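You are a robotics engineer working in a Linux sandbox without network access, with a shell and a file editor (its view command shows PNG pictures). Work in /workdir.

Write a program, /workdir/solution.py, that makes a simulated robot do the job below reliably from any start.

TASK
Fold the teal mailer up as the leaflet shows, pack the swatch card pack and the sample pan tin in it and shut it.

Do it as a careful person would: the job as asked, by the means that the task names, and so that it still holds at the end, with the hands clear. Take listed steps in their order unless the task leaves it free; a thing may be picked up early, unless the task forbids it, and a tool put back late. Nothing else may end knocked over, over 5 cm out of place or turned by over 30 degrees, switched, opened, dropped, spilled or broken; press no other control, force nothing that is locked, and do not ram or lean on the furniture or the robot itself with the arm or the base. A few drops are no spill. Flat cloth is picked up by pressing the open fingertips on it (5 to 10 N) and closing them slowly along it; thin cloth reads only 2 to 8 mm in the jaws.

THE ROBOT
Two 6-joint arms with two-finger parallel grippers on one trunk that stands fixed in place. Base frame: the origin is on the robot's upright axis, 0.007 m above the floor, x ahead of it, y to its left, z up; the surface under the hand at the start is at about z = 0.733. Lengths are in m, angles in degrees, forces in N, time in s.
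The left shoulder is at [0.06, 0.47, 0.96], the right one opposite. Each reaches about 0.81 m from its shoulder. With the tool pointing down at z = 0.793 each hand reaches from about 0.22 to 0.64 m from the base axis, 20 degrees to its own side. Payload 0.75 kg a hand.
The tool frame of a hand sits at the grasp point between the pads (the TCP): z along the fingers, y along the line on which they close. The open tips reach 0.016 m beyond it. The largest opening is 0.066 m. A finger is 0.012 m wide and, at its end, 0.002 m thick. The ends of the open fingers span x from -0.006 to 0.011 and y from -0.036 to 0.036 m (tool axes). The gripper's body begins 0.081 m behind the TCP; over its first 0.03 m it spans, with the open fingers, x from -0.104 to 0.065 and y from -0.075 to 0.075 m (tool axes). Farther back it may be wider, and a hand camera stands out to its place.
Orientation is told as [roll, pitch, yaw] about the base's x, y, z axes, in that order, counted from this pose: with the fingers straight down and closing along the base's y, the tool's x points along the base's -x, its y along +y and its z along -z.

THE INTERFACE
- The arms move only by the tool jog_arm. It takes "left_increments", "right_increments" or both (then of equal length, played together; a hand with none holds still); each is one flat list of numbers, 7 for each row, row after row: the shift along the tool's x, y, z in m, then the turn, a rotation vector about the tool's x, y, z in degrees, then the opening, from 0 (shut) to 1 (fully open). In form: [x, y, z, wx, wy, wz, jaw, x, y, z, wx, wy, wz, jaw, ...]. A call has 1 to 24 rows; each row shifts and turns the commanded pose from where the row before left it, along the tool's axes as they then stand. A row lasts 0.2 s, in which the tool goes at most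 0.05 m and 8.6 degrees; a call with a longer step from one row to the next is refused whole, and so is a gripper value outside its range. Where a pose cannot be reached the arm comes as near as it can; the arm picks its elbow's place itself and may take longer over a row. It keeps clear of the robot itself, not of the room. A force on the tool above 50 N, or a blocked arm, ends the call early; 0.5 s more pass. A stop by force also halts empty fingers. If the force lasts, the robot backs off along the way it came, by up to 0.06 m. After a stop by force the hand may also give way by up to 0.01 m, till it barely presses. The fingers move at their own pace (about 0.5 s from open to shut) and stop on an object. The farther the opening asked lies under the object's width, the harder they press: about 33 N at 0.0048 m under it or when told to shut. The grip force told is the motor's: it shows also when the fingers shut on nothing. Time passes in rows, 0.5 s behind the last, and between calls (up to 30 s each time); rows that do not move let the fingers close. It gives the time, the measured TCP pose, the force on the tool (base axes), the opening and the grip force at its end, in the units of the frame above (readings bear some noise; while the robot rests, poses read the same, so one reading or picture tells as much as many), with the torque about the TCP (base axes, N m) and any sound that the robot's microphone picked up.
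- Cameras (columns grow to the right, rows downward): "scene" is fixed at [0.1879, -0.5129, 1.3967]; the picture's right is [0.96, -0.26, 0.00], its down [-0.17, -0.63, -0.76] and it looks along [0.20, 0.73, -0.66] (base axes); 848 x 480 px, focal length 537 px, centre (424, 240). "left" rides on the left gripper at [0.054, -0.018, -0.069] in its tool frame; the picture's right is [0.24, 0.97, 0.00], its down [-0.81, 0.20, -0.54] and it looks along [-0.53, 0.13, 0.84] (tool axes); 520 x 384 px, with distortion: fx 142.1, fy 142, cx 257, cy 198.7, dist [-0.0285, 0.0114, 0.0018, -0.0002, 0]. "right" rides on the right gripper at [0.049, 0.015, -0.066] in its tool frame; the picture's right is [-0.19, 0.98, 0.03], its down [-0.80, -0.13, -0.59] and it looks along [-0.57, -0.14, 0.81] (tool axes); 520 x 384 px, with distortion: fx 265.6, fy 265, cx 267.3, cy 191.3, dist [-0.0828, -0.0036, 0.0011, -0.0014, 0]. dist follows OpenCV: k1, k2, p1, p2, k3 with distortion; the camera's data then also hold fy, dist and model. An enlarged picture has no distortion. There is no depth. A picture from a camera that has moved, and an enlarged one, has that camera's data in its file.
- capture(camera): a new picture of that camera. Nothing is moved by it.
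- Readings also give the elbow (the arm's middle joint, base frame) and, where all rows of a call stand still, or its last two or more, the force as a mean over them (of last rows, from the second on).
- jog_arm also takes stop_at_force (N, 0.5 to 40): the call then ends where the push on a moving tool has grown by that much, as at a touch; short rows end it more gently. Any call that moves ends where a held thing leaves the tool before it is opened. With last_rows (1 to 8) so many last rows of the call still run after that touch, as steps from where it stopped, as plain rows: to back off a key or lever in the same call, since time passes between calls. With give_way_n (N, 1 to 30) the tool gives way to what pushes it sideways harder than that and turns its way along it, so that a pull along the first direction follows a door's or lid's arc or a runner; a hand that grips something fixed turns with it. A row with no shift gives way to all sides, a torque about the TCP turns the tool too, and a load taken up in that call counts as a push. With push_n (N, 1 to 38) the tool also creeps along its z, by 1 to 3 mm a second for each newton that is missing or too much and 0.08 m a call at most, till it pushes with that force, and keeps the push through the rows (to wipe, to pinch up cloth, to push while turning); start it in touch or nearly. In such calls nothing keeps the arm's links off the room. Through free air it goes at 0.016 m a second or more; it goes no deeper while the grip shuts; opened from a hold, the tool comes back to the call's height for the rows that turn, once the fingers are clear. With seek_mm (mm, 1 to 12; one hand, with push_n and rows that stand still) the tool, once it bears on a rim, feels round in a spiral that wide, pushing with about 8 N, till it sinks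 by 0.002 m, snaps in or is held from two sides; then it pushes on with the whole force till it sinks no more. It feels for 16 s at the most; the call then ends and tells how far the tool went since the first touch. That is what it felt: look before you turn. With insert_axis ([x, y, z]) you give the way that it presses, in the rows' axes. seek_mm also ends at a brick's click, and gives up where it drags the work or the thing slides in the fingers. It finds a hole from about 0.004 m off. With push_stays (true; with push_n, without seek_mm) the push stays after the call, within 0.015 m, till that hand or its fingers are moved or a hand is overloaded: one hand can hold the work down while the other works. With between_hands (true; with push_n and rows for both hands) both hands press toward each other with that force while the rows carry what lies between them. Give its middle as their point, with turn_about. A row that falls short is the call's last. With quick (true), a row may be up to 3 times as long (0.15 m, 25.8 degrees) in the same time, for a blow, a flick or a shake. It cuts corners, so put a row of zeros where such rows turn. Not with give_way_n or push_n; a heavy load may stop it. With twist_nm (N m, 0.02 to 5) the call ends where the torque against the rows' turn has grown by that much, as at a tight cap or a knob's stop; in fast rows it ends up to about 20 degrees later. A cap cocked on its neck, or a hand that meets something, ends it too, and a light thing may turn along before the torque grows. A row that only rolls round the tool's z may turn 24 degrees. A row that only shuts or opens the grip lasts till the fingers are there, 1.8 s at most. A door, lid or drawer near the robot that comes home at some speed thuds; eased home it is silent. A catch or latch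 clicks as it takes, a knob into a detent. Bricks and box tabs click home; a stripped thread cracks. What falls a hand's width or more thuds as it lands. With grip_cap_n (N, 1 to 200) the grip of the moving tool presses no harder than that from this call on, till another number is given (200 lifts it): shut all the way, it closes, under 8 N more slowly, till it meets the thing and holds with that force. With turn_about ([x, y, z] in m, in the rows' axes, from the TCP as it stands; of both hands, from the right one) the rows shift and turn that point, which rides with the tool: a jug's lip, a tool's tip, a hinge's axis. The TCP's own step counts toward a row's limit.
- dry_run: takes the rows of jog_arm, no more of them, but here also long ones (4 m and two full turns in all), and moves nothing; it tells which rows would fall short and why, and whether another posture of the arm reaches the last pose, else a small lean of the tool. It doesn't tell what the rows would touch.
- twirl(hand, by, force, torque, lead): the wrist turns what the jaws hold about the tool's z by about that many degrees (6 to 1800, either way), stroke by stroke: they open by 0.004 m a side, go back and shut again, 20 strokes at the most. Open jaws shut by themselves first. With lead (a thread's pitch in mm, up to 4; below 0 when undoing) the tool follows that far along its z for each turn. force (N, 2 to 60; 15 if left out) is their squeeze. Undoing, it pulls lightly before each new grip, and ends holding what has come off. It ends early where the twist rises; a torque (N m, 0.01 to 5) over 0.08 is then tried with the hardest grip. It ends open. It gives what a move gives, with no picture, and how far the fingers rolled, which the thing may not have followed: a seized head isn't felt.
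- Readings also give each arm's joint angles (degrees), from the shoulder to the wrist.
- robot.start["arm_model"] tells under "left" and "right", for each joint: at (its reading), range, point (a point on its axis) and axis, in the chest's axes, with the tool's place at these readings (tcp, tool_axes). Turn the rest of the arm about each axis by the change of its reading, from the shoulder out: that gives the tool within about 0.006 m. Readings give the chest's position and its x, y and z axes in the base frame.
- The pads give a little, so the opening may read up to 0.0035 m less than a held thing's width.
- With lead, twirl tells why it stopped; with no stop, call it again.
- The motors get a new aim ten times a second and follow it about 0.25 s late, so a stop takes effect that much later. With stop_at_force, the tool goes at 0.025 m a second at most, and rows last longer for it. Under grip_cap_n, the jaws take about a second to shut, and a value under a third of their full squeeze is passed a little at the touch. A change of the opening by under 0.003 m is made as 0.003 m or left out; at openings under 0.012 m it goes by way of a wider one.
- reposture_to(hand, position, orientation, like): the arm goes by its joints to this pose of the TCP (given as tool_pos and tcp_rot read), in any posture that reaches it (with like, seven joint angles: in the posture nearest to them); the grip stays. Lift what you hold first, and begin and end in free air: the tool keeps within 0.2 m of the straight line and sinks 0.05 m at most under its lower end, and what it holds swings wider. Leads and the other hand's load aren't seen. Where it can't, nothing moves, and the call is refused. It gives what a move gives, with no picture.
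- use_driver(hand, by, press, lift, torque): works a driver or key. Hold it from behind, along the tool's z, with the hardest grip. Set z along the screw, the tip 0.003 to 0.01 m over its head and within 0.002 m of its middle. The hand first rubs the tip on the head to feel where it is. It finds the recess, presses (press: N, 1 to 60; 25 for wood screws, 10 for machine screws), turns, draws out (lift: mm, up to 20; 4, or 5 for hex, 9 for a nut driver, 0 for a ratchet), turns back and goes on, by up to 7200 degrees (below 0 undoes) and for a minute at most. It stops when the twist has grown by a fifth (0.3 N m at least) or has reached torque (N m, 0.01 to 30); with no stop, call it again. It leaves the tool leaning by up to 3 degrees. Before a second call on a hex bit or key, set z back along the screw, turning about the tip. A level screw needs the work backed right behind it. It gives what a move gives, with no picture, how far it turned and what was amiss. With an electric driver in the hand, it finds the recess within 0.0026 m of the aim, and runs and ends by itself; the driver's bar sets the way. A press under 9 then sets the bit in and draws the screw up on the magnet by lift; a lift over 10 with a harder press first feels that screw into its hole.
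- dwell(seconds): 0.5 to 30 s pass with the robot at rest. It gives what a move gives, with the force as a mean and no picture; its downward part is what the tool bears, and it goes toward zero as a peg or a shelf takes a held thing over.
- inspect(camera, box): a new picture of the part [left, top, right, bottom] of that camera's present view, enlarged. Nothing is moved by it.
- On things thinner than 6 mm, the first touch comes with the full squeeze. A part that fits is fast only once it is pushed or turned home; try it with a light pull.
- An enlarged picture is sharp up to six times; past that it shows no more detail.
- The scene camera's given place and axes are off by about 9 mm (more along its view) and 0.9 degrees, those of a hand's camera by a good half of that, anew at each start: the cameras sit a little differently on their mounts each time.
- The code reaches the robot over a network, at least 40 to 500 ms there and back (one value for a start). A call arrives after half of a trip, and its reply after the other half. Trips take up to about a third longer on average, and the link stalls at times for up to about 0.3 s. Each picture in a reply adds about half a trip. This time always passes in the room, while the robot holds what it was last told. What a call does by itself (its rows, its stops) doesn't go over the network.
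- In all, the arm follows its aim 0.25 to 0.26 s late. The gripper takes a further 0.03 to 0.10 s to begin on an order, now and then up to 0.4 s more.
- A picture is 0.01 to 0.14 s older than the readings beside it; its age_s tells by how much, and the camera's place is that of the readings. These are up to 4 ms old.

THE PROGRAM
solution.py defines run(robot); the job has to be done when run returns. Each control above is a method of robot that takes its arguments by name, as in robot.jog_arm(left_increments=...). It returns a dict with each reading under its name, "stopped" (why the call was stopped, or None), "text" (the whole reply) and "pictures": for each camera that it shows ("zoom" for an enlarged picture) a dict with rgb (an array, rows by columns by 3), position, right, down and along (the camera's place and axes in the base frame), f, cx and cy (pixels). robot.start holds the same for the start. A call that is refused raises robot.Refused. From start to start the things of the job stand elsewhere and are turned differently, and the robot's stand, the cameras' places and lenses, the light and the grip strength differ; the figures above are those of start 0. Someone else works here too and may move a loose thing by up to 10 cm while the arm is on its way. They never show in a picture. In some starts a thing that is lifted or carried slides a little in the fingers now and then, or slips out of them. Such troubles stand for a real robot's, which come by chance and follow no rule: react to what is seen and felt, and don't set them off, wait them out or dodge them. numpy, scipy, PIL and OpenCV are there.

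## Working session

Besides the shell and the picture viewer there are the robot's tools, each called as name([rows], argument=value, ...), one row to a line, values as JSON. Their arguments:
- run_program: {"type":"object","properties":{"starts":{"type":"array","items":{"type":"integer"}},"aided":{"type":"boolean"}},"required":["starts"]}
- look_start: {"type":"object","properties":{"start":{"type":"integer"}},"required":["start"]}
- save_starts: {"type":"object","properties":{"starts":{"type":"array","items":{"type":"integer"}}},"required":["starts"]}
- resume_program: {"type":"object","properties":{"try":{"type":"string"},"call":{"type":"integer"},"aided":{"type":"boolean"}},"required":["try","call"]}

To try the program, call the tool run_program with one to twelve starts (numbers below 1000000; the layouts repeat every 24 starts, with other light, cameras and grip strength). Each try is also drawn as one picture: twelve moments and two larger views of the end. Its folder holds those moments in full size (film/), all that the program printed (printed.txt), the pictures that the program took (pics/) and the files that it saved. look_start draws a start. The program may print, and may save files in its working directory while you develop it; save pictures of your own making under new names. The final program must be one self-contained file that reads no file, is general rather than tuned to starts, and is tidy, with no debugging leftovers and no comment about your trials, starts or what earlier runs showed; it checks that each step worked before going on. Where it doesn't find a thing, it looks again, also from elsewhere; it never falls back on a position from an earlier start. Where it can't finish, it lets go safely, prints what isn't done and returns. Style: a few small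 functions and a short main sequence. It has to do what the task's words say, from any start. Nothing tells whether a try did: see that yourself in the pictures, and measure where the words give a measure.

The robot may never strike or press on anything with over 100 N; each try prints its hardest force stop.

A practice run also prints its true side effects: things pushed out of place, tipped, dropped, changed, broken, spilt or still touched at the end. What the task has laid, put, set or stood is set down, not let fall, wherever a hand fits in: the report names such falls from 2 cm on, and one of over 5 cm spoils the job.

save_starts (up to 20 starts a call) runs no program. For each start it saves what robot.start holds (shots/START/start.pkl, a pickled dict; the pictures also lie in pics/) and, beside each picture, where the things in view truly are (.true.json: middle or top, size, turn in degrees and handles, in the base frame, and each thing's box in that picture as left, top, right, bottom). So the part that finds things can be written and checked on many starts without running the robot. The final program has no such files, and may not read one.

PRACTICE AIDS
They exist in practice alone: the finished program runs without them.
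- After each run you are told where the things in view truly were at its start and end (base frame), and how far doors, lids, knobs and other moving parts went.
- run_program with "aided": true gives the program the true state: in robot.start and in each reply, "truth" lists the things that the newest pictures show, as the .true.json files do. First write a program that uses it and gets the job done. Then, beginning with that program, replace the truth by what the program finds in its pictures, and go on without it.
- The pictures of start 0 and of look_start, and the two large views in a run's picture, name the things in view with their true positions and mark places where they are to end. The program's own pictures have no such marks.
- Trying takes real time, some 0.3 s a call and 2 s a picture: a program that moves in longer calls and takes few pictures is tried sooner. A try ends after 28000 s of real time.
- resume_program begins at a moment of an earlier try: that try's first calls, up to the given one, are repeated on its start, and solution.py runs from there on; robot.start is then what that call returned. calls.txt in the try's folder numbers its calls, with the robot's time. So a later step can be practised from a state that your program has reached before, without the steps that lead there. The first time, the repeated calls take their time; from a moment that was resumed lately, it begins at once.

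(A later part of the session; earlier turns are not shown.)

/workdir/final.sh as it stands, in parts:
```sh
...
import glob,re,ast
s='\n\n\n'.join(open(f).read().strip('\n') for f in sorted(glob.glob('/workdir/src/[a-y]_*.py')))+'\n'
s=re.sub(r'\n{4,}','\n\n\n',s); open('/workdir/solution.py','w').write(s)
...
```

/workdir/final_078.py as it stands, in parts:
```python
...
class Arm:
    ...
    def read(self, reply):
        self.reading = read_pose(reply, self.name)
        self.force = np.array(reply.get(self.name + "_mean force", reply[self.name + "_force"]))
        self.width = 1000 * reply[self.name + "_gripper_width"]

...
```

```bash
cd /workdir && cat src/f_walls.py && cat src/e_moves.py
```

```text
# ---------------------------------------------------------------- the front and back walls

END = {"front": -1, "back": 1}


def ear_grip(wall, angle, ear, slant, flip):
    """The hand's pose with a wall's ear between its fingers, which slant in from the ear's top corner."""
    R = tool([-cos(slant), -END[wall] * sin(slant), 0], flip * Z)
    name = wall + " ear", 1
    return panel_poses({wall: angle, name: ear})[name] @ tip([98, END[wall] * 90, CARD / 2], R)


def lift_ear(job, s, wall):
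    """Bends a flat ear up by its edge, so that a finger fits under it."""
    lift_edge(job, s, np.array([80, END[wall] * 76, CARD / 2]), 47)
    job.shift(s, [15, 0, 3], [28, 0, 7], step=4)
    job.look(s, {(wall + " ear", s): 20})


def start_wall(job, s, wall):
    """Lifts a wall's ear off the table, pinches it and raises the wall by it."""
    def grip(a, ear):
        return ear_grip(wall, a, ear, slant, 1)

    y, (slant, angle, ear) = END[wall] * 90, {"back": (15, 79, 28), "front": (8, 60, 56)}[wall]
    lift_ear(job, s, wall)
    R = grip(0, 50)[:3, :3]
    job.travel(s, tip([137, y, 40], R, -20), 40)
    job.settle(s, tip([137, y, 5], R, -20))
    job.follow(s, [(tip([80 + r * cos(a), y, CARD / 2 + r * sin(a)], R, -jaw / 2), jaw)
                   for a, r, jaw in ((4, 40, 40), (15, 36, 36), (25, 30, 30), (35, 24, 24), (45, 18, 20))], step=5)
    job.go(s, [grip(0, 50)] * 3, 0)
    job.go(s, [grip(a, np.interp(a, [10, angle], [50, ear])) for a in sweep(0, angle)], step=5, turn=3)
    job.wait(20)
    job.go(s, [grip(0.8 * angle, 15 + ear / 2), grip(0.57 * angle, 30)], step=5, turn=3)
    job.grip(s, 20)
    job.go(s, grip(0.57 * angle, 30) @ pose(-50 * Z))
    job.look(s, {wall: 0.53 * angle, (wall + " ear", s): 27})
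    return job.angles[wall] > 20


def overbend_wall(job, s, wall, angle=155):
    """Cranks a raised wall over to an angle by its ear and holds it there, so that its crease takes a set."""
    def grip(a):
        return ear_grip(wall, a, np.interp(a, [now, max(105, now + 5), 130], [ear, -5, -22]), 37, -END[wall])

    now, ear = job.angles[wall], job.angles[wall + " ear", s]
    job.travel(s, grip(now) @ pose(-50 * Z), 24)
    job.settle(s, grip(now))
    job.grip(s, 0)
    job.go(s, [grip(a) for a in sweep(now, 120)], step=5, turn=3)
    job.go(s, [grip(a) for a in sweep(120, angle)], step=5, turn=3)
    job.wait(30)
    job.go(s, grip(angle))
    job.go(s, [grip(a) for a in sweep(angle, 105)] + [ear_grip(wall, 90, -8, 37, -END[wall])], step=5, turn=3)
    job.grip(s, 24)
    job.go(s, ear_grip(wall, 90, -8, 37, -END[wall]) @ pose(-50 * Z))
    job.look(s, {wall: 85, (wall + " ear", s): -4, (wall + " ear", -s): -10})
    return job.angles[wall] > 76


# ---------------------------------------------------------------- hand poses at the mailer

MIRROR = np.diag([-1.0, 1, 1, 1])


def lean(tilt, azimuth=0, roll=0):
    """A right hand that leans from upright toward an azimuth of the mailer; at roll 0 it closes along its lean."""
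    return rot(azimuth * Z) @ rot(tilt * Y) @ rot(roll * Z) @ tool(-Z, -X)


def tip(point, R, finger=0.0):
    """Tool pose that puts the fingertip which lies at this y of the tool on a point."""
    return pose(point, R) @ pose([-2.6, -finger, -16])


def sweep(first, last, step=8):
    return np.linspace(first, last, 2 + int(abs(last - first) / step))


ASIDE = tip([240, -10, 110], lean(10))


class Job:
    """The robot and what is known of the mailer. Poses are given for the right hand and mirrored for the left."""

    def __init__(self, rig, frame):
        self.rig, self.frame = rig, frame
        self.angles = {name: 0.0 for name in PANELS}
        self.play = {"base": 0, "lid": 4}  # by how many degrees each crease may shift unbidden
        self.items = []
        self.origin = None  # where a hand took the thing that it carries
        self.holder, self.way_out = 0, []  # the side of the hand that holds the mailer, and its way off it

    def world(self, s, poses):
        poses = np.reshape(poses, (-1, 4, 4))
        return self.frame @ (poses if s > 0 else MIRROR @ poses @ np.diag([1, -1, 1, 1]))

    def local(self, s, T):
        T = inv(self.frame) @ T
        return T if s > 0 else MIRROR @ T @ np.diag([1, -1, 1, 1])

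    def go(self, s, poses, jaw=None, **options):
        return self.rig.move({s: self.world(s, poses)}, None if jaw is None else {s: jaw}, **options)

    def follow(self, s, keys, step):
        """Goes through (pose, jaw) pairs, opening or closing the jaws along the way."""
        arm = self.rig.arms[s]
        route, path = [(arm.aim, arm.jaw)] + [(self.world(s, T)[0], jaw) for T, jaw in keys], []
        for (A, a), (B, b) in zip(route, route[1:]):
            count = 1 + int(max(norm((B - A)[:3, 3]), abs(b - a), 1.5 * norm(rotvec(A[:3, :3].T @ B[:3, :3]))) / step)
            path += [(blend(A, B, u), a + u * (b - a)) for u in np.arange(1, count + 1) / count]
        self.rig.play({s: path})

    def travel(self, s, T, jaw):
        """Goes to a pose in free air, round by the hand's own side."""
        step = inv(self.hand(s)) @ T
        if norm(step[:3, 3]) < 60 and norm(rotvec(step[:3, :3])) < 20:
            return self.go(s, T, jaw)
        self.rig.travel(s, self.world(s, T)[0], jaw, self.world(s, ASIDE)[0])

    def settle(self, s, T):
        self.rig.settle(s, self.world(s, T)[0])

    def hand(self, s):
        return self.local(s, self.rig.arms[s].now())

    def shift(self, s, *offsets, **options):
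        """Moves the hand through offsets from where it is aimed."""
        here = self.local(s, self.rig.arms[s].aim)
        return self.go(s, [pose(offset) @ here for offset in offsets], **options)

    def grip(self, s, jaw, **options):
        self.rig.move({s: [self.rig.arms[s].aim] * 3}, {s: jaw}, **options)
        return self.rig.arms[s].width

    def press(self, s, T, depth, jaw=0, above=50):
        """Comes down on a pose and presses depth mm beyond the touch. Gives how far above the pose it touched."""
        self.travel(s, pose(above * Z) @ T, jaw)
        self.settle(s, pose(7 * Z) @ T)
        return (self.local(s, self.rig.touch(s, self.world(s, T)[0], depth)) - T)[2, 3]

    def locate(self, view, outcomes=({},), unsure=False):
        """Takes the mailer's place and angles from a picture, and tells whether they fit it.

        Each of the outcomes tells how the creases that were worked on may stand now."""
        def fit(changes):
            doubts = {**self.play, **{name: 5 * self.play.get(name, 4) for name in (PANELS if unsure else changes)}}
            return fit_mailer(view, self.frame, {**self.angles, **changes}, {name: by for name, by in doubts.items() if by})

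        self.play = {**{name: 4 for changes in outcomes for name in changes}, **self.play}
        frame, angles, share = max(map(fit, outcomes), key=lambda result: result[2])
        if share > 0.72:
            self.frame, self.angles = frame, angles
        return share > 0.72

    def look_round(self, sides=(1, -1), offset=0):
        """Seeks the mailer and the things to pack all over the table. Gives the pictures."""
        views = self.rig.overview(self.frame[2, 3], sides, offset)
        guesses = place_of(self.frame) + list(product(range(-120, 121, 30), range(-120, 121, 30), range(-45, 46, 15)))
        self.frame = search_mailer(views, self.angles, guesses, self.frame[2, 3])
        self.items = find_items(views, self.frame[2, 3])
        return views

    def look(self, s, *outcomes, unsure=False, lower=0):
        """Locates the mailer from above a hand's side, or from so many degrees lower."""
        arm, outcomes = self.rig.arms[s], outcomes or [{}]
        self.angles.update(outcomes[0])
        upmost = arm.mount[:3, :3] @ [0, -arm.lens.lens["cy"] / arm.lens.lens["f"], 1]
        for attempt, (eye, tilt) in enumerate((([190, -25, 280], 43), ([130, -35, 310], 30), ([240, -35, 260], 48))):
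            if attempt:
                self.look_round([s], 40 * attempt)
            R = lean(tilt + lower) @ rot(max(18 - atan2(upmost[0], upmost[2]), 0) * Y)
            self.travel(s, pose(rot(lower * Y) @ eye, R) @ pose([-52, 0, 68]), OPEN)
            if self.locate(self.rig.look(s, cloud(self.frame, self.angles)), outcomes, unsure or attempt > 1):
                return
        raise Trouble("the mailer isn't seen as it should be")

    def wait(self, seconds):
        self.rig.robot.dwell(seconds=seconds)


def insist(job, step, *arguments):
    """Does a step, and again while it tells that it hasn't worked."""
    if not any(step(job, *arguments) for _ in range(3)):
        raise Trouble("the step '%s' didn't work" % step.__name__.replace("_", " "))


def lift_edge(job, s, hinge, length):
    """Presses a fingertip against the cut edge of a flat side flap, bends the flap up by it and holds it there."""
    def at(turn, beyond=-1.0, force=9.0):
        out = cos(turn) * X + sin(turn) * Z
        push = -force * (out + hinge[1] / 250 * Y)
        give = push / 1.4 + swing * (swing @ push)
        return tip(hinge + (length + beyond) * out + give, lean(15), -OPEN / 2)

    swing = np.cross(Z, hinge + length * X - job.local(s, pose(shoulder(s)))[:3, 3]) / 420  # the way the arm gives most
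    floor = job.press(s, at(0, 4, 0), 2, OPEN)
    job.go(s, [pose((floor - 2) * Z) @ at(0, 0, 0), pose((floor - 1.5) * Z) @ at(0)], step=2)
    job.go(s, pose((floor + 3) * Z) @ at(0), step=0.3)
    job.go(s, [at(turn) for turn in sweep(10, 45)], step=3)
    job.wait(10)
```

```bash
cd /workdir && cat src/m_main.py src/l_holds.py dev/devtools.py; diff <(python - <<'P'
import glob,re
s='\n\n\n'.join(open(f).read().strip('\n') for f in sorted(glob.glob('/workdir/src/[a-y]_*.py')))+'\n'
print(re.sub(r'\n{4,}','\n\n\n',s),end='')
P
) final_078.py
```

```text
# ---------------------------------------------------------------- the job

def fold_walls(job):
    work(job, (hold_flat, 1), (start_wall, -1, "back"))
    work(job, (hold_flat, 1), (start_wall, -1, "front"), (overbend_wall, -1, "front"), (overbend_wall, -1, "back"),
         (fold_ear, -1, "back"), (fold_ear, -1, "front"))


def fold_sides(job):
    work(job, (hold_front, -1), (fold_ear, 1, "back"), (fold_ear, 1, "front"), (stand_back_wall, 1), (raise_side, 1), (roll_side, 1))
    work(job, (hold_front, 1), (raise_side, -1), (roll_side, -1))


def pack(job):
    work(job, None, (pack_items,))


def crease_lid(job):
    work(job, (hold_front, -1), (fold_tuck,), (fold_wing, 1))
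    work(job, (hold_middle, 1), (fold_wing, -1))


def shut(job):
    """Shuts the lid, till it is seen from the side to stay down."""
    for _ in range(3):
        work(job, (hold_lid, 1), (tuck_in, 1), (press_lid, 1))
        job.wait(10)
        job.look(1, {"lid": 90}, {"lid": 65, "tuck": 75}, lower=28)
        if job.angles["lid"] > 86:
            return
    raise Trouble("the lid doesn't stay shut")


STAGES = [fold_walls, fold_sides, pack, crease_lid, shut]


def run(robot):
    job, undone = Job(Rig(robot), np.eye(4)), list(STAGES)
    try:
        job.frame = survey(job.rig)
        while undone:
            undone[0](job)
            del undone[0]
    except (Trouble, robot.Refused, ValueError) as trouble:
        print("Stopped: %s. Not done: %s." % (trouble, ", ".join(stage.__name__.replace("_", " ") for stage in undone)))
    with suppress(Trouble, robot.Refused):
        free_hands(job)


# ---------------------------------------------------------------- holding the mailer for the other hand

def hold_flat(job, s):
    """Holds the mailer down by a flat side panel."""
    T = tip([128, 0, CARD], lean(42, 0, 90))
    let_go(job)
    if job.angles["back"] < 60:
        set_out(job)
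    job.holder, job.way_out = s, [pose(3 * Z) @ T, pose(50 * Z) @ T]
    job.press(s, T, 10, 60)
    job.look(-s)
    return norm((job.hand(s) - T)[:3, 3]) < 15


def hold_front(job, s, x=22, slant=38, height=42, entry=88):
    """Pinches the front wall, sets it upright, draws the mailer back if it has strayed and presses it down."""
    def at(angle, up):
        return panel_poses({"front": angle})["front"] @ tip([x, -51.5 - up, CARD / 2], tool([-sin(slant), cos(slant), 0], Z))

    let_go(job)
    job.look(s)
    out = pose(52 * (cos(entry) - cos(job.angles["front"])) * Y)
    way = [at(entry, height + 6)] + [pose(offset) @ at(entry, 77) for offset in ([0, 0, 0], [45, -18, 12], [115, -20, 25])]
    job.travel(s, way[-1], 56)
    job.go(s, [way[2], out @ way[1]])
    job.holder, job.way_out = s, [at(88, height), *way]
    job.go(s, [out @ way[0], at(88, height)])
    job.settle(s, at(88, height))
    job.grip(s, 0)
    job.frame = laid(*np.clip(place_of(job.frame), *WORKPLACE), job.frame[2, 3])
    job.go(s, [at(88, height), at(88, height - 6)], step=5)
    job.look(-s, {"front": 88})
    return norm((job.hand(s) - at(88, height))[:3, 3]) < 8


def hold_middle(job, s):
    """Pinches the front wall in between the wings."""
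    return hold_front(job, s, 10, 8, 36, 76)


def hold_lid(job, s):
    """Pushes the lid half down by the root of its tuck flap, and spreads the fingers over both."""
    job.travel(s, ASIDE, OPEN)
    job.look(-s)
    lid, tuck = min(job.angles["lid"], AJAR), min(job.angles["tuck"], 70)
    T, jaw = straddle(lid, tuck, 16)
    job.travel(s, pose([150, 0, 35]) @ T, jaw)
    job.go(s, [pose(30 * Z) @ T, pose(5 * Z) @ T])
    job.holder, job.way_out = s, [pose(offset) @ straddle(AJAR, 75)[0] for offset in (70 * Z, [150, 0, 70])]
    job.follow(s, [straddle(turn, tuck + 10, 16, -1) for turn in sweep(lid, AJAR)], step=3)
    job.follow(s, [straddle(AJAR, 75, gap=-1)], step=2)
    job.look(-s, {"lid": max(job.angles["lid"], AJAR), "tuck": 73})
    if job.angles["lid"] > 40:
        return True
    for side in (s, -s):  # a wing has come down on a side wall
        work(job, (hold_middle, side), (fold_wing, -side, 158))
    return False


def let_go(job):
    if s := job.holder:
        job.holder = 0
        job.go(s, job.way_out[0])
        job.grip(s, max(50, job.rig.arms[s].jaw))
        job.go(s, job.way_out[1:])
        job.travel(s, ASIDE, OPEN)


def free_hands(job):
    """Puts back a thing that is being carried and takes both hands off the mailer."""
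    for s in (1, -1):
        if holds_item(job, s):
            job.shift(s, max(85 - job.hand(s)[2, 3], 0) * Z, step=8)
            job.rig.travel(s, pose(60 * Z) @ job.origin, 0)
            set_down(job, s, job.origin, 60 * Z)
        if s != job.holder:
            job.rig.withdraw(s)
    let_go(job)


def work(job, hold, *steps):
    """Does steps under a hold, if any; each is (function, arguments...). After a mishap it frees the hands, looks and goes on."""
    steps = list(steps)
    for attempt in range(4):
        try:
            if attempt:
                free_hands(job)
                job.look_round()
                job.look(-hold[1] if hold else 1, unsure=True)
            if hold:
                insist(job, *hold)
            while steps:
                insist(job, *steps[0])
                del steps[0]
            return let_go(job)
        except Trouble:
            if attempt == 3:
                raise


import pickle, os, time, json
np.set_printoptions(precision=1,suppress=True,linewidth=200)
SHORT={'front wall':'front','back wall':'back','lid':'lid','tuck flap':'tuck'}
for _n,_s in(('right',1),('left',-1)):
    for _a,_b in(('front ear','front ear'),('back ear','back ear'),('lid wing','wing'),('outer wall','outer'),('wall top','top'),('inner wall','inner')): SHORT[_n+' '+_a]=(_b,_s)
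def nm(k): return k if isinstance(k,str) else ('R' if k[1]>0 else 'L')+{'front ear':'fe','back ear':'be'}.get(k[0],k[0][:3])
class Spy:
    def __init__(s,robot):
        s._r=robot; s.start=robot.start; s.Refused=robot.Refused; s.truth={}; s.n=0; s.t=0; s.fresh=set(); s._note(robot.start)
    def _note(s,r):
        s.t=r.get('t',s.t)
        if r.get('truth'):
            s.fresh=set()
            for t in r['truth']:
                k=t['name'].replace('teal mailer ',''); k=SHORT.get(k,k); s.truth[k]=t; s.fresh.add(k)
    def __getattr__(s,name):
        def f(**k):
            if s.n==BUDGET and not MOCK: s.n+=1; raise RuntimeError('budget')
            r=getattr(s._r,name)(**k); s.n+=1; s._note(r)
            if name=='jog_arm':
                x=[l for l in r['text'].split('\n') if not l.startswith(('left_','right_','chest','t:')) and 'allow' not in l and 'stops so far' not in l]
                if x:
                    if 'left the tool' not in x[0] or any(f.name in('pick','put_in','move_aside') for f in __import__('traceback').extract_stack()): step_note('  !!',s.n,' | '.join(x).replace('approached as far as the arm can','').replace('(1 is at the shoulder)','')[:170])
            return r
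        return f
    def angles(s): return ' '.join(f"{nm(k)}={t['now']:.0f}{'' if k in s.fresh else '?'}" for k,t in sorted(s.truth.items(),key=lambda a:nm(a[0])) if 'now' in t and abs(t['now'])>.5)
    def changes(s):
        old=s.__dict__.setdefault('shown',{}); out=[]
        for k,t in sorted(s.truth.items(),key=lambda a:nm(a[0])):
            if 'now' in t and abs(t['now']-old.get(k,0))>1.2: old[k]=t['now']; out.append(f"{nm(k)}={t['now']:.0f}")
        return ' '.join(out)
    def box(s):
        t=s.truth['teal mailer']; return pose(1000*np.array(t['centre'])-1.5*Z,rot(t['yaw']*Z))
class _P(pickle.Pickler):
    def persistent_id(s,o): return o.__name__ if isinstance(o,type) and globals().get(o.__name__) is o and o.__module__==__name__ else None
class _U(pickle.Unpickler):
    def persistent_load(s,n): return globals()[n]
def dump(o,path):
    with open(path,'wb') as f: _P(f).dump(o)
def load(path): return _U(open(path,'rb')).load()
def checkpoint(name,spy,rig,**kw):
    rig.move({s:a.aim for s,a in rig.arms.items()})
    r=rig.robot; rig.robot=None
    dump((rig,spy.n,spy.truth,kw),name+'.ck'); rig.robot=r
    step_note('CK',name,spy.n,f't{spy.t:.0f}')
def restore(path,spy):
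    rig,spy.n,truth,kw=load('/workdir/runs/'+path+'.ck'); rig.robot=spy; spy.truth={**truth,**spy.truth}
    if type(spy._r).__name__=='Mock': spy._r.mock(rig)
    st=spy.start; first=pickle.load(open('/workdir/shots/%s/start.pkl'%path.split('/')[0].split('start')[1],'rb')); spy.start=first
    new=Rig(spy); spy.start=st
    for a,b in((rig,new),(rig.arms[1],new.arms[1]),(rig.arms[-1],new.arms[-1])):
        for k,v in b.__dict__.items(): a.__dict__.setdefault(k,v)
    return rig,kw
VERBOSE=False; BUDGET=1150
class Lab:
    def __init__(s,robot,ck=None):
        global TRACE
        s.spy=Spy(robot); s.state=None; s.t0=time.time()
        if ck: s.rig,kw=restore(ck,s.spy); s.__dict__.update(kw)
        else: s.rig=Rig(s.spy); s.B=survey(s.rig)
        s.aided=bool(s.spy.truth)
        if not hasattr(s,'T2W'): s.T2W=s.B@inv(s.spy.box()) if s.aided else None
        s.job=Job(s.rig,s.B); s.job.__dict__.update(s.state or {}); TRACE=s
    def true(s):
        if MOCK or not s.aided: return s.job.frame,dict(s.job.angles)
        return s.T2W@s.spy.box(),{**s.job.angles,**{k:t['now'] for k,t in s.spy.truth.items() if 'now' in t}}
    def item(s,name):
        t=s.spy.truth[name]; l,w,h=1000*np.array(t['size']); return s.T2W@pose(1000*np.array(t['centre'])-h/2*Z,rot((t['yaw']-90)*Z)),(w,l,h)
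    def sync(s):
        B,A=s.true(); B[2,3]=s.job.frame[2,3]; s.job.frame=B; s.job.angles=A
    def zoom(s,p=(0,20,50),size=330):
        v=View(s.spy.start['pictures']['scene']) if 'scene' in s.spy.start.get('pictures',{}) else s.rig.look_from_scene()
        v.pose=v.told@nudge(s.rig.scene_error); P=carry(s.job.frame,[p]); uv=v.project(P)[0][0]; r=size/2*537/norm(P[0]-v.pose[:3,3])
        s.spy.inspect(camera='scene',box=[int(x) for x in(*np.maximum(uv-[r*1.33,r],0),*np.minimum(uv+[r*1.33,r],v.size))])
    def ck(s,name): checkpoint(name,s.spy,s.rig,B=s.job.frame,T2W=s.T2W,state={k:v for k,v in s.job.__dict__.items() if k!='rig'})
    def stages(s,first=None,last=None):
        names=[f.__name__ for f in STAGES]
        for f in STAGES[names.index(first) if first else 0:names.index(last)+1 if last else None]:
            s.ck(f.__name__); f(s.job)
        s.zoom()
TRACE=None; TIP={1:(2.6,0,16),-1:(2.6,0,16)}
_play=Rig.play
def who(n=1):
    import traceback
    return [f'{f.name}:{f.lineno}' for f in traceback.extract_stack() if callable(globals().get(f.name)) and f.name[0]!='_' and f.name not in('who','insist','holding')][-n]
def _traced(rig,paths,**o):
    L=TRACE
    if L: before=L.true(); hands={h:(a.aim,a.jaw) for h,a in rig.arms.items()}
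    ok=None
    try: _play(rig,paths,**o)
    except Trouble as e: ok=e
    if L:
        pickle.dump((f'{L.spy.n} {who()}',paths,hands,before,L.true()),open('moves.pkl','ab'))
        B=L.job.frame; D=inv(B)@L.true()[0]; i=lambda v:' '.join(f'{x:.0f}' for x in v); out=f'{L.spy.n}'
        w=who().split(':')[0]
        if w!=L.__dict__.get('last'): out+=' ['+w+']'; L.last=w
        for h in paths:
            a=rig.arms[h]; f=lambda T:carry(inv(B)@T,TIP[h])
            out+=f" {'RL'[h<0]}({i(f(a.aim))}) e({i(f(a.now())-f(a.aim))}) F({i(a.force@B[:3,:3])}) w{a.width:.0f}"
        if L.aided: out+=f" box({i(D[:3,3])} y{rotvec(D[:3,:3])[2]:.0f} t{L.spy.truth['teal mailer']['tilt']}) "+L.spy.changes()
        print(re.sub(r'-0([ )])',r'0\1',out),*re.findall(r'heard: \w+',rig.reply['text']),file=open('log.txt','a'))
    if ok: raise ok
_fit=fit_mailer; FITS=[]
def fit_mailer(view,frame,angles,doubts):
    if MOCK: return frame,angles,1
    r=_fit(view,frame,angles,doubts)
    if TRACE: FITS.append((*r,frame,dict(angles),doubts))
    return r
_loc=Job.locate
def _locate(job,view,*a,**k):
    L=TRACE; FITS.clear(); ok=_loc(job,view,*a,**k)
    if FITS:
        F,A,q,frame,angles,doubts=max(FITS,key=lambda r:r[2])
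        B,T=L.true(); D=place_of(inv(B)@F)
        pickle.dump(dict(n=L.spy.n,views=[(view.lens,view.pose,view.side)],prior=(frame,dict(angles)),loose=doubts,true=(B,T),hands={h:(a.now(),a.width) for h,a in L.rig.arms.items()}),open('looks.pkl','ab'))
        old=L.__dict__.setdefault('told',{}); out=[]
        for k in A:
            if abs(T[k]-old.get(k,0))>2.5 or abs(A[k]-T[k])>4 and k in doubts: out.append(f'{nm(k)}={T[k]:.0f}'+f'({A[k]-T[k]:+.0f})'*int(abs(A[k]-T[k])>2.5)); old[k]=T[k]
        step_note(L.spy.n,who(2).split(':')[0],'RL'[view.side<0],'q'+'/'.join(f'{100*r[2]:.0f}' for r in FITS),*(['d',D.round().astype(int)] if abs(D).max()>1.5 else []),*out)
    return ok
Job.locate=_locate
_ov=Rig.overview
def _overview(rig,table,sides,offset):
    V=_ov(rig,table,sides,offset); L=TRACE
    if L and not MOCK:
        pickle.dump(dict(n=L.spy.n,views=[(v.lens,v.pose,v.side) for v in V],frame=L.job.frame,angles=dict(L.job.angles),true=L.true(),items=[L.item(n) for n in('swatch card pack','sample pan tin') if n in L.spy.truth]),open('over.pkl','ab'))
    return V
Rig.overview=_overview
_lr=Job.look_round
def _look_round(job,*a,**k):
    V=_lr(job,*a,**k); L=TRACE; i=lambda T:place_of(T).round().astype(int)
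    if L: step_note(L.spy.n,who(2).split(':')[0],'round',i(job.frame),'err',i(inv(L.true()[0])@job.frame),*[f'{i(t.pose)}{100*t.match:.0f}' for t in job.items])
    return V
Job.look_round=_look_round
_fh=free_hands
def free_hands(job):
    step_note(TRACE.spy.n,'free_hands',LAST[0]); _fh(job)
LAST=['']
def _ti(s,m): LAST[0]=str(m)[:60]+' @'+' '.join(who(k) for k in(2,1)); Exception.__init__(s,m)
Trouble.__init__=_ti
def step_note(*a):
    t=re.sub(r'\[ ','[',re.sub(' +',' ',' '.join(map(str,a)))); print(t,file=open('steps.txt','a')); note(t)
Rig.play=_traced
def note(*a): print('#',*a,file=open('log.txt','a'))
MOCK=False
1064c1064
<     """Lifts a side flap by its edge, gets a finger under it and pushes it up till its outer wall stands."""
---
>     """Lifts a side flap by its edge and, once the finger is under it, pushes it up till its outer wall stands."""
1068d1067
<     arm = job.rig.arms[s]
1070,1076c1069,1071
<     if arm.lag() > 8:  # the fingertip still bears on the edge, which will now stay off the table
<         job.shift(s, [15, 0, 3], [34, 0, 5], step=4)
<         job.settle(s, under(2, 128))
<         job.go(s, [under(2, 108), under(10, 101)], step=3)
<     job.go(s, [under(20, 98)] * 2, step=5, turn=3)
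<     if arm.lag() < 7:
<         job.go(s, [under(turn, np.interp(turn, [20, 40, 80, 108], [98, 101, 101, 97])) for turn in sweep(22, 108, 4)], step=5)
---
>     job.go(s, [under(20, 98)] * 2, turn=3)
>     if job.rig.arms[s].lag() < 7:  # else the fingertip still bears on the edge, which will now stay off the table
>         job.go(s, [under(turn, np.interp(turn, [20, 40, 80, 108], [99, 104, 104, 98])) for turn in sweep(22, 108, 4)], step=5)
1108,1109c1103,1104
< def latch_inner(job, s, squeeze):
<     """Pinches a rolled wall shut at its foot and, with so many newtons of grip, draws its tab down into the slot."""
---
> def latch_inner(job, s):
>     """Pinches a rolled wall shut at its foot and draws its tab down into the slot."""
1116c1111
<     job.grip(s, 0, grip_cap_n=squeeze)
---
>     job.grip(s, 0, grip_cap_n=6)
1123a1119
>     job.shift(s, 70 * Z)
1145,1149c1141
<     for squeeze in (6, 12):
<         if not job.rig.clicked:
<             latch_inner(job, s, squeeze)
<     job.grip(s, 30)
<     job.shift(s, 70 * Z)
---
>     latch_inner(job, s)
1374c1366
<     ((-276, 128), (-140, 152)), ((-345, 346), (-36, 25)), ((140, 179), (122, 181)))])  # where they pass low while folding
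---
>     ((-276, 128), (-140, 152)), ((-345, 346), (-24, 25)), ((140, 179), (122, 181)))])  # where they pass low while folding
```

```bash
cd /workdir && cat src/d_robot.py; cat lx; cat dev/calls.py; cat dev/at.py
```

```text
# ---------------------------------------------------------------- moving the arms

OPEN = 66.0
TABLE = 742  # a first guess at the table's height, which the survey then measures
SAG = 3.3 * Z  # of an arm that was told to stay where it is
ERROR_SPREAD = np.array([1.5, 1, 1, 3, 2, 3, 2, 2, 2, 0.4, 0.4, 0.4, 5, 5, 5, 1, 1, 1])


def lead(q, way):
    """How far the soft joints must be commanded beyond q against their weight and friction."""
    fore = FOREARM * sin(q[1] + q[2]) + 70 * sin(q[1] + q[2] + q[4])
    reach = fore + UPPER_ARM[0] * cos(q[1]) + UPPER_ARM[2] * sin(q[1])
    friction = np.array([0.15, 0.57 + 0.00124 * reach, 0.47, 0.14, 0.23, 0.14])
    return friction * way - [0, 0.0027 * reach - 0.62, 0.0008 * fore, 0, 0.2, 0]


class Trouble(Exception):
    """A step can't be done."""


class Arm:
    """One arm: what it was told, where it should be, and how its readings differ from the truth."""

    def __init__(self, name, side, start):
        self.name, self.side = name, side
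        self.error = np.zeros(18)  # joint offsets, the foot's pose, the camera's pose
        self.way = np.zeros(6)  # which way each joint last turned
        self.jaw = 1000 * start[name + "_gripper_width"]
        self.read(start)
        self.aim = self.reading
        self.lens = View(start["pictures"][name])
        self.mount = inv(self.reading) @ self.lens.told
        self.command = pose(self.reading[:3, 3] + SAG, DOWN)

    def read(self, reply):
        self.reading = read_pose(reply, self.name)
        self.force = np.array(reply.get(self.name + "_mean force", reply[self.name + "_force"]))
        self.width = 1000 * reply[self.name + "_gripper_width"]

    def foot(self, error):
        return pose(shoulder(self.side)) @ nudge(error[6:12]) @ pose(-shoulder(self.side))

    def true_pose(self, reading, error):
        return self.foot(error) @ forward(self.side, inverse(self.side, reading) + error[:6])

    def camera_pose(self, view, error):
        return self.true_pose(view.reading, error) @ inv(view.reading) @ view.told @ nudge(error[12:])

    def now(self):
        return self.true_pose(self.reading, self.error)

    def lag(self):
        return norm((self.now() - self.aim)[:3, 3])

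    def joints(self, T):
        return inverse(self.side, inv(self.foot(self.error)) @ T) - self.error[:6]

    def row(self, T, jaw):
        """The row that takes the tool to the true pose T, leading each joint by its friction."""
        q = self.joints(T)
        self.way = np.clip(self.way + (q - self.joints(self.aim)) / 0.1, -1, 1)
        step = inv(self.command) @ forward(self.side, q + lead(q, self.way))
        step = blend(np.eye(4), step, 1 / max(1, norm(step[:3, 3]) / 49, norm(rotvec(step[:3, :3])) / 8.5))
        self.command, self.aim, self.jaw = self.command @ step, T, jaw
        return [float(v) for v in (*step[:3, 3] / 1000, *rotvec(step[:3, :3]), np.clip(jaw / OPEN, 0, 1))]

    def restart(self):
        self.command, self.aim, self.way = pose(SAG) @ self.reading, self.now(), np.zeros(6)

    def trim(self, gain):
        """Takes up a part of what the hand, in free air, is off its aim."""
        now = self.now()
        turn = rot(gain * rotvec(now[:3, :3] @ self.aim[:3, :3].T))
        self.command = pose((self.command + gain * (now - self.aim))[:3, 3], turn @ self.command[:3, :3])


class Rig:
    """Both arms and the cameras."""

    def __init__(self, robot):
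        self.robot = robot
        self.arms = {1: Arm("right", 1, robot.start), -1: Arm("left", -1, robot.start)}
        self.scene_error = np.zeros(6)
        self.clicked = False

    def play(self, paths, **options):
        """Runs side -> [(pose, jaw), ...], one entry a row."""
        count, first = max(map(len, paths.values())), 0
        while first < count:
            rows = {self.arms[s].name + "_increments":
                    [v for k in range(first, min(count, first + 24)) for v in self.arms[s].row(*path[min(k, len(path) - 1)])]
                    for s, path in paths.items()}
            self.reply = self.robot.jog_arm(**rows, **options)
            self.clicked |= "click" in self.reply["text"]
            for arm in self.arms.values():
                arm.read(self.reply)
            stop = self.reply["stopped"] or "out of reach" in self.reply["text"] and "a pose was out of reach"
            if stop:
                paths = {s: paths.get(s, [(arm.aim, arm.jaw)]) for s, arm in self.arms.items()}
                for arm in self.arms.values():
                    arm.restart()
                if "left the tool" not in stop:
                    raise Trouble(stop)
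            first += int(re.search(r"row (\d+)", stop)[1]) if stop else 24

    def move(self, goals, jaws=None, step=18.0, turn=5.0, **options):
        """Takes hands through side -> pose or list of poses, in step with each other."""
        jaws = jaws or {}
        goals = {**{s: self.arms[s].aim for s in jaws}, **goals}
        routes = {s: [self.arms[s].aim, *np.reshape(g, (-1, 4, 4))] for s, g in goals.items()}
        paths = {s: [] for s in routes}
        for k in range(1, max(map(len, routes.values()))):
            legs = {s: (r[min(k - 1, len(r) - 1)], r[min(k, len(r) - 1)]) for s, r in routes.items()}
            count = 1 + int(max(max(norm((B - A)[:3, 3]) / step, norm(rotvec(A[:3, :3].T @ B[:3, :3])) / turn)
                                for A, B in legs.values()))
            for s, (A, B) in legs.items():
                paths[s] += [(blend(A, B, (i + 1) / count), jaws.get(s, self.arms[s].jaw)) for i in range(count)]
        return self.play(paths, **options)

    def travel(self, side, goal, jaw, via=None):
        """Takes a hand through free air by its joints, so that it can turn far without meeting their ends.

        It does most of its rolling at the pose via."""
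        arm = self.arms[side]
        stops = [arm.joints(arm.aim), arm.joints(goal)]
        if via is not None:
            middle = arm.joints(via)
            stops[1:1] = [np.r_[middle[:5], np.clip(q[5] + (q[3] - middle[3]) * cos((q[4] + middle[4]) / 2), -165, 165)] for q in stops]
        steps = np.vstack([np.linspace(a, b, 2 + int(abs(b - a).max() / 4))[1:] for a, b in zip(stops, stops[1:])])
        self.move({side: [arm.true_pose(forward(side, q), arm.error) for q in steps] + [goal] * 2}, {side: jaw}, step=25, turn=6.5)
        arm.trim(0.6)

    def settle(self, side, goal, within=1.3):
        """Goes to a pose in free air, and comes at it anew while the soft joints fall short of it."""
        arm = self.arms[side]
        self.move({side: [goal] * 2})
        for gain in (0.8, 0.6, 0.5, 0.4):
            if arm.lag() < within:
                break
            arm.trim(gain)
            short = arm.true_pose(forward(side, arm.joints(goal) - np.copysign(0.25, arm.way)), arm.error)
            self.move({side: [short, short, blend(short, goal, 0.5), goal, goal]})

    def touch(self, side, goal, depth=0.0):
        """Lowers the hand to goal and up to 12 mm on, till it sinks no more; leaves it aimed depth mm under that touch."""
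        arm = self.arms[side]
        self.move({side: goal}, step=4)
        for _ in range(6):
            before = arm.now()[2, 3]
            self.move({side: pose(-2 * Z) @ arm.aim})
            if before - arm.now()[2, 3] < 0.4 and (arm.now() - arm.aim)[2, 3] > 3 and arm.force[2] > 6:
                break
        touched = arm.now()
        self.move({side: pose((touched[2, 3] - depth - arm.aim[2, 3]) * Z) @ arm.aim})
        return touched

    def withdraw(self, side):
        """Lets go of what a hand pinches, draws it back and parks it."""
        arm = self.arms[side]
        with suppress(Trouble):
            self.move({side: [arm.now()] * 3}, {side: min(arm.width + 20, OPEN) if arm.width > 1 else 0}, grip_cap_n=200)
            if arm.aim[2, 3] < 930:
                self.move({side: pose(40 * Z) @ arm.aim @ pose(-60 * Z)}, step=10)
        self.travel(side, parked(side), OPEN)

    def look(self, side, points=()):
        """A picture from a hand's camera, enlarged to these points if any are given."""
        arm = self.arms[side]
        uv, seen = arm.lens.pixels(carry(inv(arm.now() @ arm.mount @ nudge(arm.error[12:])), np.reshape(points, (-1, 3))))
        if not seen.any():
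            view = arm.lens = View(self.robot.capture(camera=arm.name)["pictures"][arm.name])
        else:
            box = [int(v) for v in (*np.maximum(uv[seen].min(0) - 12, 0), *np.minimum(uv[seen].max(0) + 12, arm.lens.size))]
            view = View(self.robot.inspect(camera=arm.name, box=box)["pictures"]["zoom"])
        view.side, view.reading = side, arm.reading
        view.pose = arm.camera_pose(view, arm.error)
        return view

    def look_from_scene(self):
        view = View(self.robot.capture(camera="scene")["pictures"]["scene"])
        view.side, view.pose = 0, view.told @ nudge(self.scene_error)
        return view

    def overview(self, table, sides, offset):
        """Pictures of the whole table from the scene camera and from raised hands, offset mm farther apart."""
        for s in sides:
            self.travel(s, parked(s), OPEN)
        views = [self.look_from_scene()]
        for pitch in (-20, 2, 25):
            self.move({s: [pose([330, -s * (230 + offset), table + 300], rot(pitch * Y) @ DOWN)] * 3 for s in sides}, step=25)
            views += [self.look(s) for s in sides]
        self.move({s: parked(s) for s in sides}, step=25)
        return views

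    def calibrate(self, sightings, blank):
        """Fits the errors of arms and cameras to [(view, pose of the blank in it, covariance)]; gives the blank's pose."""
        floor = np.diag([0.4, 0.4, 0.4, 0.1, 0.1, 0.1]) ** 2
        weights = [np.linalg.cholesky(inv(cov + floor * abs(view.side))).T for view, _, cov in sightings]
        spread = np.r_[100, 100, 15, 20, 9, 9, 15, 0.9, 0.9, 0.9, ERROR_SPREAD, ERROR_SPREAD]

        def unpack(v):
            return blank @ nudge([*v[:3], 0, 0, v[3]]), v[4:10], {1: v[10:28], -1: v[28:]}

        def misfit(v):
            placed, scene_error, errors = unpack(v)
            parts = [v / spread]
            for (view, seen, _), weight in zip(sightings, weights):
                s = view.side
                camera = self.arms[s].camera_pose(view, errors[s]) if s else view.told @ nudge(scene_error)
                off = seen @ inv(placed) @ camera
                parts.append(weight @ np.r_[off[:3, 3], rotvec(off[:3, :3])])
            return np.concatenate(parts)

        first = np.r_[np.zeros(4), self.scene_error, self.arms[1].error, self.arms[-1].error]
        result = least_squares(misfit, first, x_scale=spread, loss="soft_l1", f_scale=3, max_nfev=15)
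        placed, self.scene_error, errors = unpack(result.x)
        for s, arm in self.arms.items():
            q = arm.joints(arm.aim)
            arm.error = errors[s]
            arm.aim = arm.true_pose(forward(s, q), arm.error)
        return placed


def tool(z, y):
    """Orientation with the fingers along z, closing along y as nearly as may be."""
    x = unit(np.cross(y, z))
    return np.c_[x, np.cross(unit(z), x), unit(z)]


@cache
def hand_boxes(jaw):
    """Boxes round the fingers from their tips up, the rail, the cameras and the wrist; and points all over them."""
    boxes = np.array([[(x0, -y, z0), (x1, y, z1)] for x0, x1, y, z0, z1 in (
        (-5, 9, jaw / 2 + 7, 0, 16), (-12, 13, jaw / 2 + 15, -18, 0), (-20, 18, jaw / 2 + 23, -36, -18), (-27, 27, jaw / 2 + 26, -74, -36),
        (-20, 20, 75, -105, -74), (20, 63, 30, -100, -73), (-116, 20, 25, -139, -90), (-35, 35, 35, -220, -135))])
    return boxes, np.array([point for low, high in boxes for point in product(*np.linspace(low, high, 3).T)])


def slack(side, T, jaw=OPEN):
    """How far (mm or degrees) a hand at this pose is from the ends of the joints, the arm's foot and the platform."""
    q, points = inverse(side, T), carry(T, hand_boxes(jaw)[1])
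    return min(67 - q[1], q[2] - 22, 170 - max(abs(q[2:])), q[4] - 10, 122 - q[4],
               norm((points - shoulder(side))[:, :2], axis=1).min() - 95, (points[:, ::2] - [177, 837]).max(1).min())


def parked(side):
    return pose([300, -400 * side, 1010], DOWN)


def in_reach(side, T):
    """The pose, drawn toward the hand's parking place as far as its arm needs."""
    way = (parked(side) - T)[:3, 3] * [1, 1, 0]
    return max((pose(u * way) @ T for u in np.arange(0, 0.8, 0.03)), key=lambda T: min(slack(side, T), 2))


def survey(rig):
    """Finds the flat blank and calibrates both arms and the cameras on it."""
    def sight(view, doubt):
        fit = fit_blank(view, blank, doubt)
        return [(view, *fit)] if fit else []

    views = [View(picture) for picture in rig.robot.start["pictures"].values()]
    for offset in (0, 80, None):
        blank = search_mailer(views, {}, product(range(260, 570, 40), range(-320, 330, 40), range(0, 360, 15)), TABLE)
        sightings = []
        for s in (1, -1):
            rig.travel(-s, parked(-s), OPEN)
            middle = carry(blank, [0, 40, 0])
            spot = np.array([np.clip(middle[0], 340, 420), -s * max(-s * middle[1], -30), middle[2]])
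            for dx, dy, height, roll, pitch, yaw in ((0, 60, 190, 0, 0, 0), (30, 40, 120, 40, 0, 0), (0, 0, 100, 15, -25, 40),
                                                     (-30, 0, 90, 35, 0, 90), (40, 80, 110, -10, 15, 130), (50, 20, 100, 10, 20, 50)):
                R = rot(s * roll * X) @ rot(pitch * Y) @ rot(s * yaw * Z) @ DOWN
                rig.travel(s, in_reach(s, pose(spot + [dx, -s * dy, 0] - height * R[:, 2], R)), OPEN)
                sightings += sight(rig.look(s), 10)
            rig.travel(s, parked(s), OPEN)
            blank = rig.calibrate(sightings, blank)
        if all(sum(view.side == s for view, *_ in sightings) > 3 for s in (1, -1)):
            return rig.calibrate(sightings + sight(rig.look_from_scene(), 3), blank)
        if offset is None:
            raise Trouble("the flat mailer wasn't found")
        views = rig.overview(TABLE, (1, -1), offset)


#!/bin/bash
# lx RUN START from to
grep -v '^#' /workdir/runs/$1_start$2/log.txt | awk -v a=$3 -v b=$4 '$1>=a && $1<=b' | cut -c1-${5:-130}
import sys,itertools
L=[l.split() for l in open(f'runs/{sys.argv[1]}_start{sys.argv[2]}/calls.txt')]
out=''
for k,g in itertools.groupby(L,key=lambda l:l[3]):
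    g=list(g); out+={'jog_arm':f'{len(g)}','capture':'c'*len(g),'inspect':f'I@{g[0][0]} ','dwell':'w'}[k]
print(out.replace('c1cc1cc1cc','R'))
import cv2,glob,sys,numpy as np
# at.py RUN START call call ... : the pictures taken at those calls
d=f'runs/{sys.argv[1]}_start{sys.argv[2]}'
calls=[int(l.split()[0]) for l in open(d+'/calls.txt') if l.split()[3] in('capture','inspect')]
pics=sorted(glob.glob(d+'/pics/*.png'),key=lambda p:int(p.split('/')[-1].split('_')[0]))[-len(calls):]
ims=[]
for n in map(int,sys.argv[3:]):
    im=cv2.resize(cv2.imread(pics[calls.index(n)]),(400,290)); cv2.putText(im,str(n),(5,283),0,.6,(255,255,255),2); ims.append(im)
ims+=[0*ims[0]]*(-len(ims)%4)
cv2.imwrite('/tmp/at.png',np.vstack([np.hstack(ims[i:i+4]) for i in range(0,len(ims),4)]))
```

```bash
cd /workdir && ls runs | tail -8 && cat dev/last_run.py && cat runs/080_start4807/steps.txt | cut -c1-150 | tail -32; echo; cat runs/080_start48016/steps.txt | cut -c1-150 | head -50
```

```text
078_start480023
078_start48016
078_start4807
078_start7209
078_start96018
080_start48016
080_start4807
081_start4807
def old_tilt(job,s):
    lift_edge(job, s, np.array([148.1, -27, CARD / 2]), 54.9)
    u=lambda turn,radius: tip([83.3 + radius * cos(turn), -27, CARD / 2 + radius * sin(turn)], lean(50), -OPEN / 2)
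    job.go(s,[u(20,98)]*2,turn=3); job.go(s,u(36,155),step=8); job.look(s,{("top",s):5,("inner",s):20}); return True
def run(robot):
    L=Lab(robot,'080_start4807/fold_sides'); job=L.job
    work(job, (hold_front, -1), (fold_ear, 1, "back"), (fold_ear, 1, "front"), (stand_back_wall, 1), (raise_side, 1), (roll_side, 1))
    insist(job,hold_front,1); old_tilt(job,-1); insist(job,raise_side,-1); insist(job,roll_side,-1)
504 work L q91
519 work L q89/88 Ltop=-0(+16) Linn=31(-26)
539 work L q92/91 d [2 0 0] Lout=7(+5) Ltop=-0(+16) Linn=30(-25)
558 work L q91/91 Lout=9(+5) Ltop=-0(+6) Linn=30(-20)
558 free_hands the step 'raise side' didn't work @fold_sides:1594 work:1576
578 fold_sides round [384 6 -91] err [1 1 0] [270 -288 115]88 [318 374 75]88
581 fold_sides L q91 d [2 0 1] Ltop=-0(+9) Linn=30(-16)
584 work R q91 Ltop=-0(+11) Linn=30(-15)
594 work L q91 d [2 0 1] Ltop=-0(+10) Linn=30(-15)
614 work L q91/92 Ltop=-1(+6) Linn=30(-20)
633 work L q91/90 d [2 0 1] Lout=12(+6) Ltop=-0(+16) Linn=30(-25)
654 work L q91/92 d [2 0 1] Ltop=-0(+6) Linn=30(-20)
654 free_hands the step 'raise side' didn't work @fold_sides:1594 work:1576
674 fold_sides round [387 6 -90] err [1 1 1] [318 374 75]88 [270 -288 115]88
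677 fold_sides L q91 d [2 0 1] Rtop=89(+6) Ltop=-0(+8) Linn=30(-17)
680 work R q90 Ltop=-0(+10) Linn=30(-15)
691 work L q91 Ltop=-0(+10) Linn=30(-15)
712 work L q90/91 d [2 0 1] Ltop=-0(+5) Linn=30(-20)
731 work L q91/91 d [2 0 1] Ltop=-0(+5) Linn=30(-20)
751 work L q91/91 Lout=14(+5) Ltop=-0(+16) Linn=30(-25)
751 free_hands the step 'raise side' didn't work @fold_sides:1594 work:1576
771 fold_sides round [387 5 -90] err [1 2 0] [270 -288 115]88 [318 374 75]88
774 fold_sides L q91 d [2 0 0] Rtop=89(+8) Ltop=-0(+16) Linn=30(-23)
777 work R q92 Ltop=-0(+17) Linn=30(-23)
788 work L q90 Ltop=-0(+17) Linn=30(-22)
809 work L q91/91 d [2 0 1] Lout=15(+5) Ltop=-0(+16) Linn=30(-25)
828 work L q91/91 d [2 0 1] Lout=16(+4) Ltop=-0(+16) Linn=30(-25)
849 work L q86/86 Lout=42 Ltop=1(+11) Linn=36(-14)
880 roll_side L q67/89 Lout=53(-14) Ltop=36(+5) Linn=66(-8)
911 roll_side L q58/86 Lbe=85 Ltop=38(+7) Linn=70(-12)
942 roll_side L q63/88 Ltop=38(+8) Linn=71(-12)
TROUBLE Trouble the step 'roll side' didn't work stages:1711 fold_sides:1594 work:1576 insist:945

CK fold_walls 34 t99
47 set_out round [315 58 -81] err [1 1 0] [416 -209 170]90 [364 408 -103]87
73 set_out round [315 58 -81] err [1 1 0] [471 -206 0]89 [364 408 -102]88
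76 set_out L q92
138 set_out round [324 48 -81] err [1 2 0] [471 -206 0]89 [364 408 -103]87
141 set_out L q91
192 set_out round [365 19 -92] err [0 3 0] [471 -206 0]89 [364 408 -103]87
203 work L q95
216 start_wall L q94 Lbe=27
234 work L q89 d [1 2 0] back=40
252 set_out round [368 24 -92] err [1 3 0] [471 -206 0]89 [364 408 -102]87
256 set_out L q89
297 set_out round [387 21 -91] err [1 3 0] [471 -206 0]89 [364 409 -102]86
307 work L q94
324 start_wall L q93
339 work L q93
358 start_wall L q93 Lfe=19
374 work L q94 front=33 back=37 Lfe=28
393 work L q91 front=87 Rfe=-19(+9) Lfe=-3
414 work L q91 back=86 Rfe=-19(+9) Rbe=-14 Lbe=-4
424 work L q88 back=73 Rfe=-19(+9) Lbe=80
434 work L q84 front=74 Rfe=-19(+9) Lfe=85
CK fold_sides 440 t1221
442 work L q91
453 work R q91 front=87
463 work R q89 back=69 Rbe=85
473 work R q90 Rfe=90
483 work R q92 back=75
493 work R q90
503 work R q90
503 free_hands the step 'stand back wall' didn't work @fold_sides:1593 work:1576
523 fold_sides round [396 -3 -90] err [1 2 0] [469 -218 4]89 [364 408 -103]87
526 fold_sides R q88 Linn=-0(+4)
529 work L q91
541 work R q92
551 work R q92 back=66
561 work R q91 back=87
579 work R q91/91 Rtop=0(+13) Rinn=20(-14)
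602 work R q91/73 Rout=51
 !! 622 heard: click
628 roll_side R q90/90 Rbe=89(-4) Rout=90 Rtop=80(-30) Rinn=99(-37)
638 roll_side R q91/91 Rtop=90(-4) Rinn=90(+3)
645 work R q91
656 work L q92 d [0 2 0]
676 work L q90/73 Lbe=85 Lout=51 Ltop=10 Linn=9
 !! 695 heard: click
701 roll_side L q86/59 d [2 1 0] back=89 Lfe=89(-5) Lbe=89(-4) Lout=90 Ltop=80(+9) Linn=99
710 roll_side L q89/67 Lfe=89(-5) Ltop=92 Linn=87(+11)
CK pack 716 t2293
729 pack_items round [394 0 -90] err [-1 3 1] [489 -245 37]90 [364 409 -102]87
```

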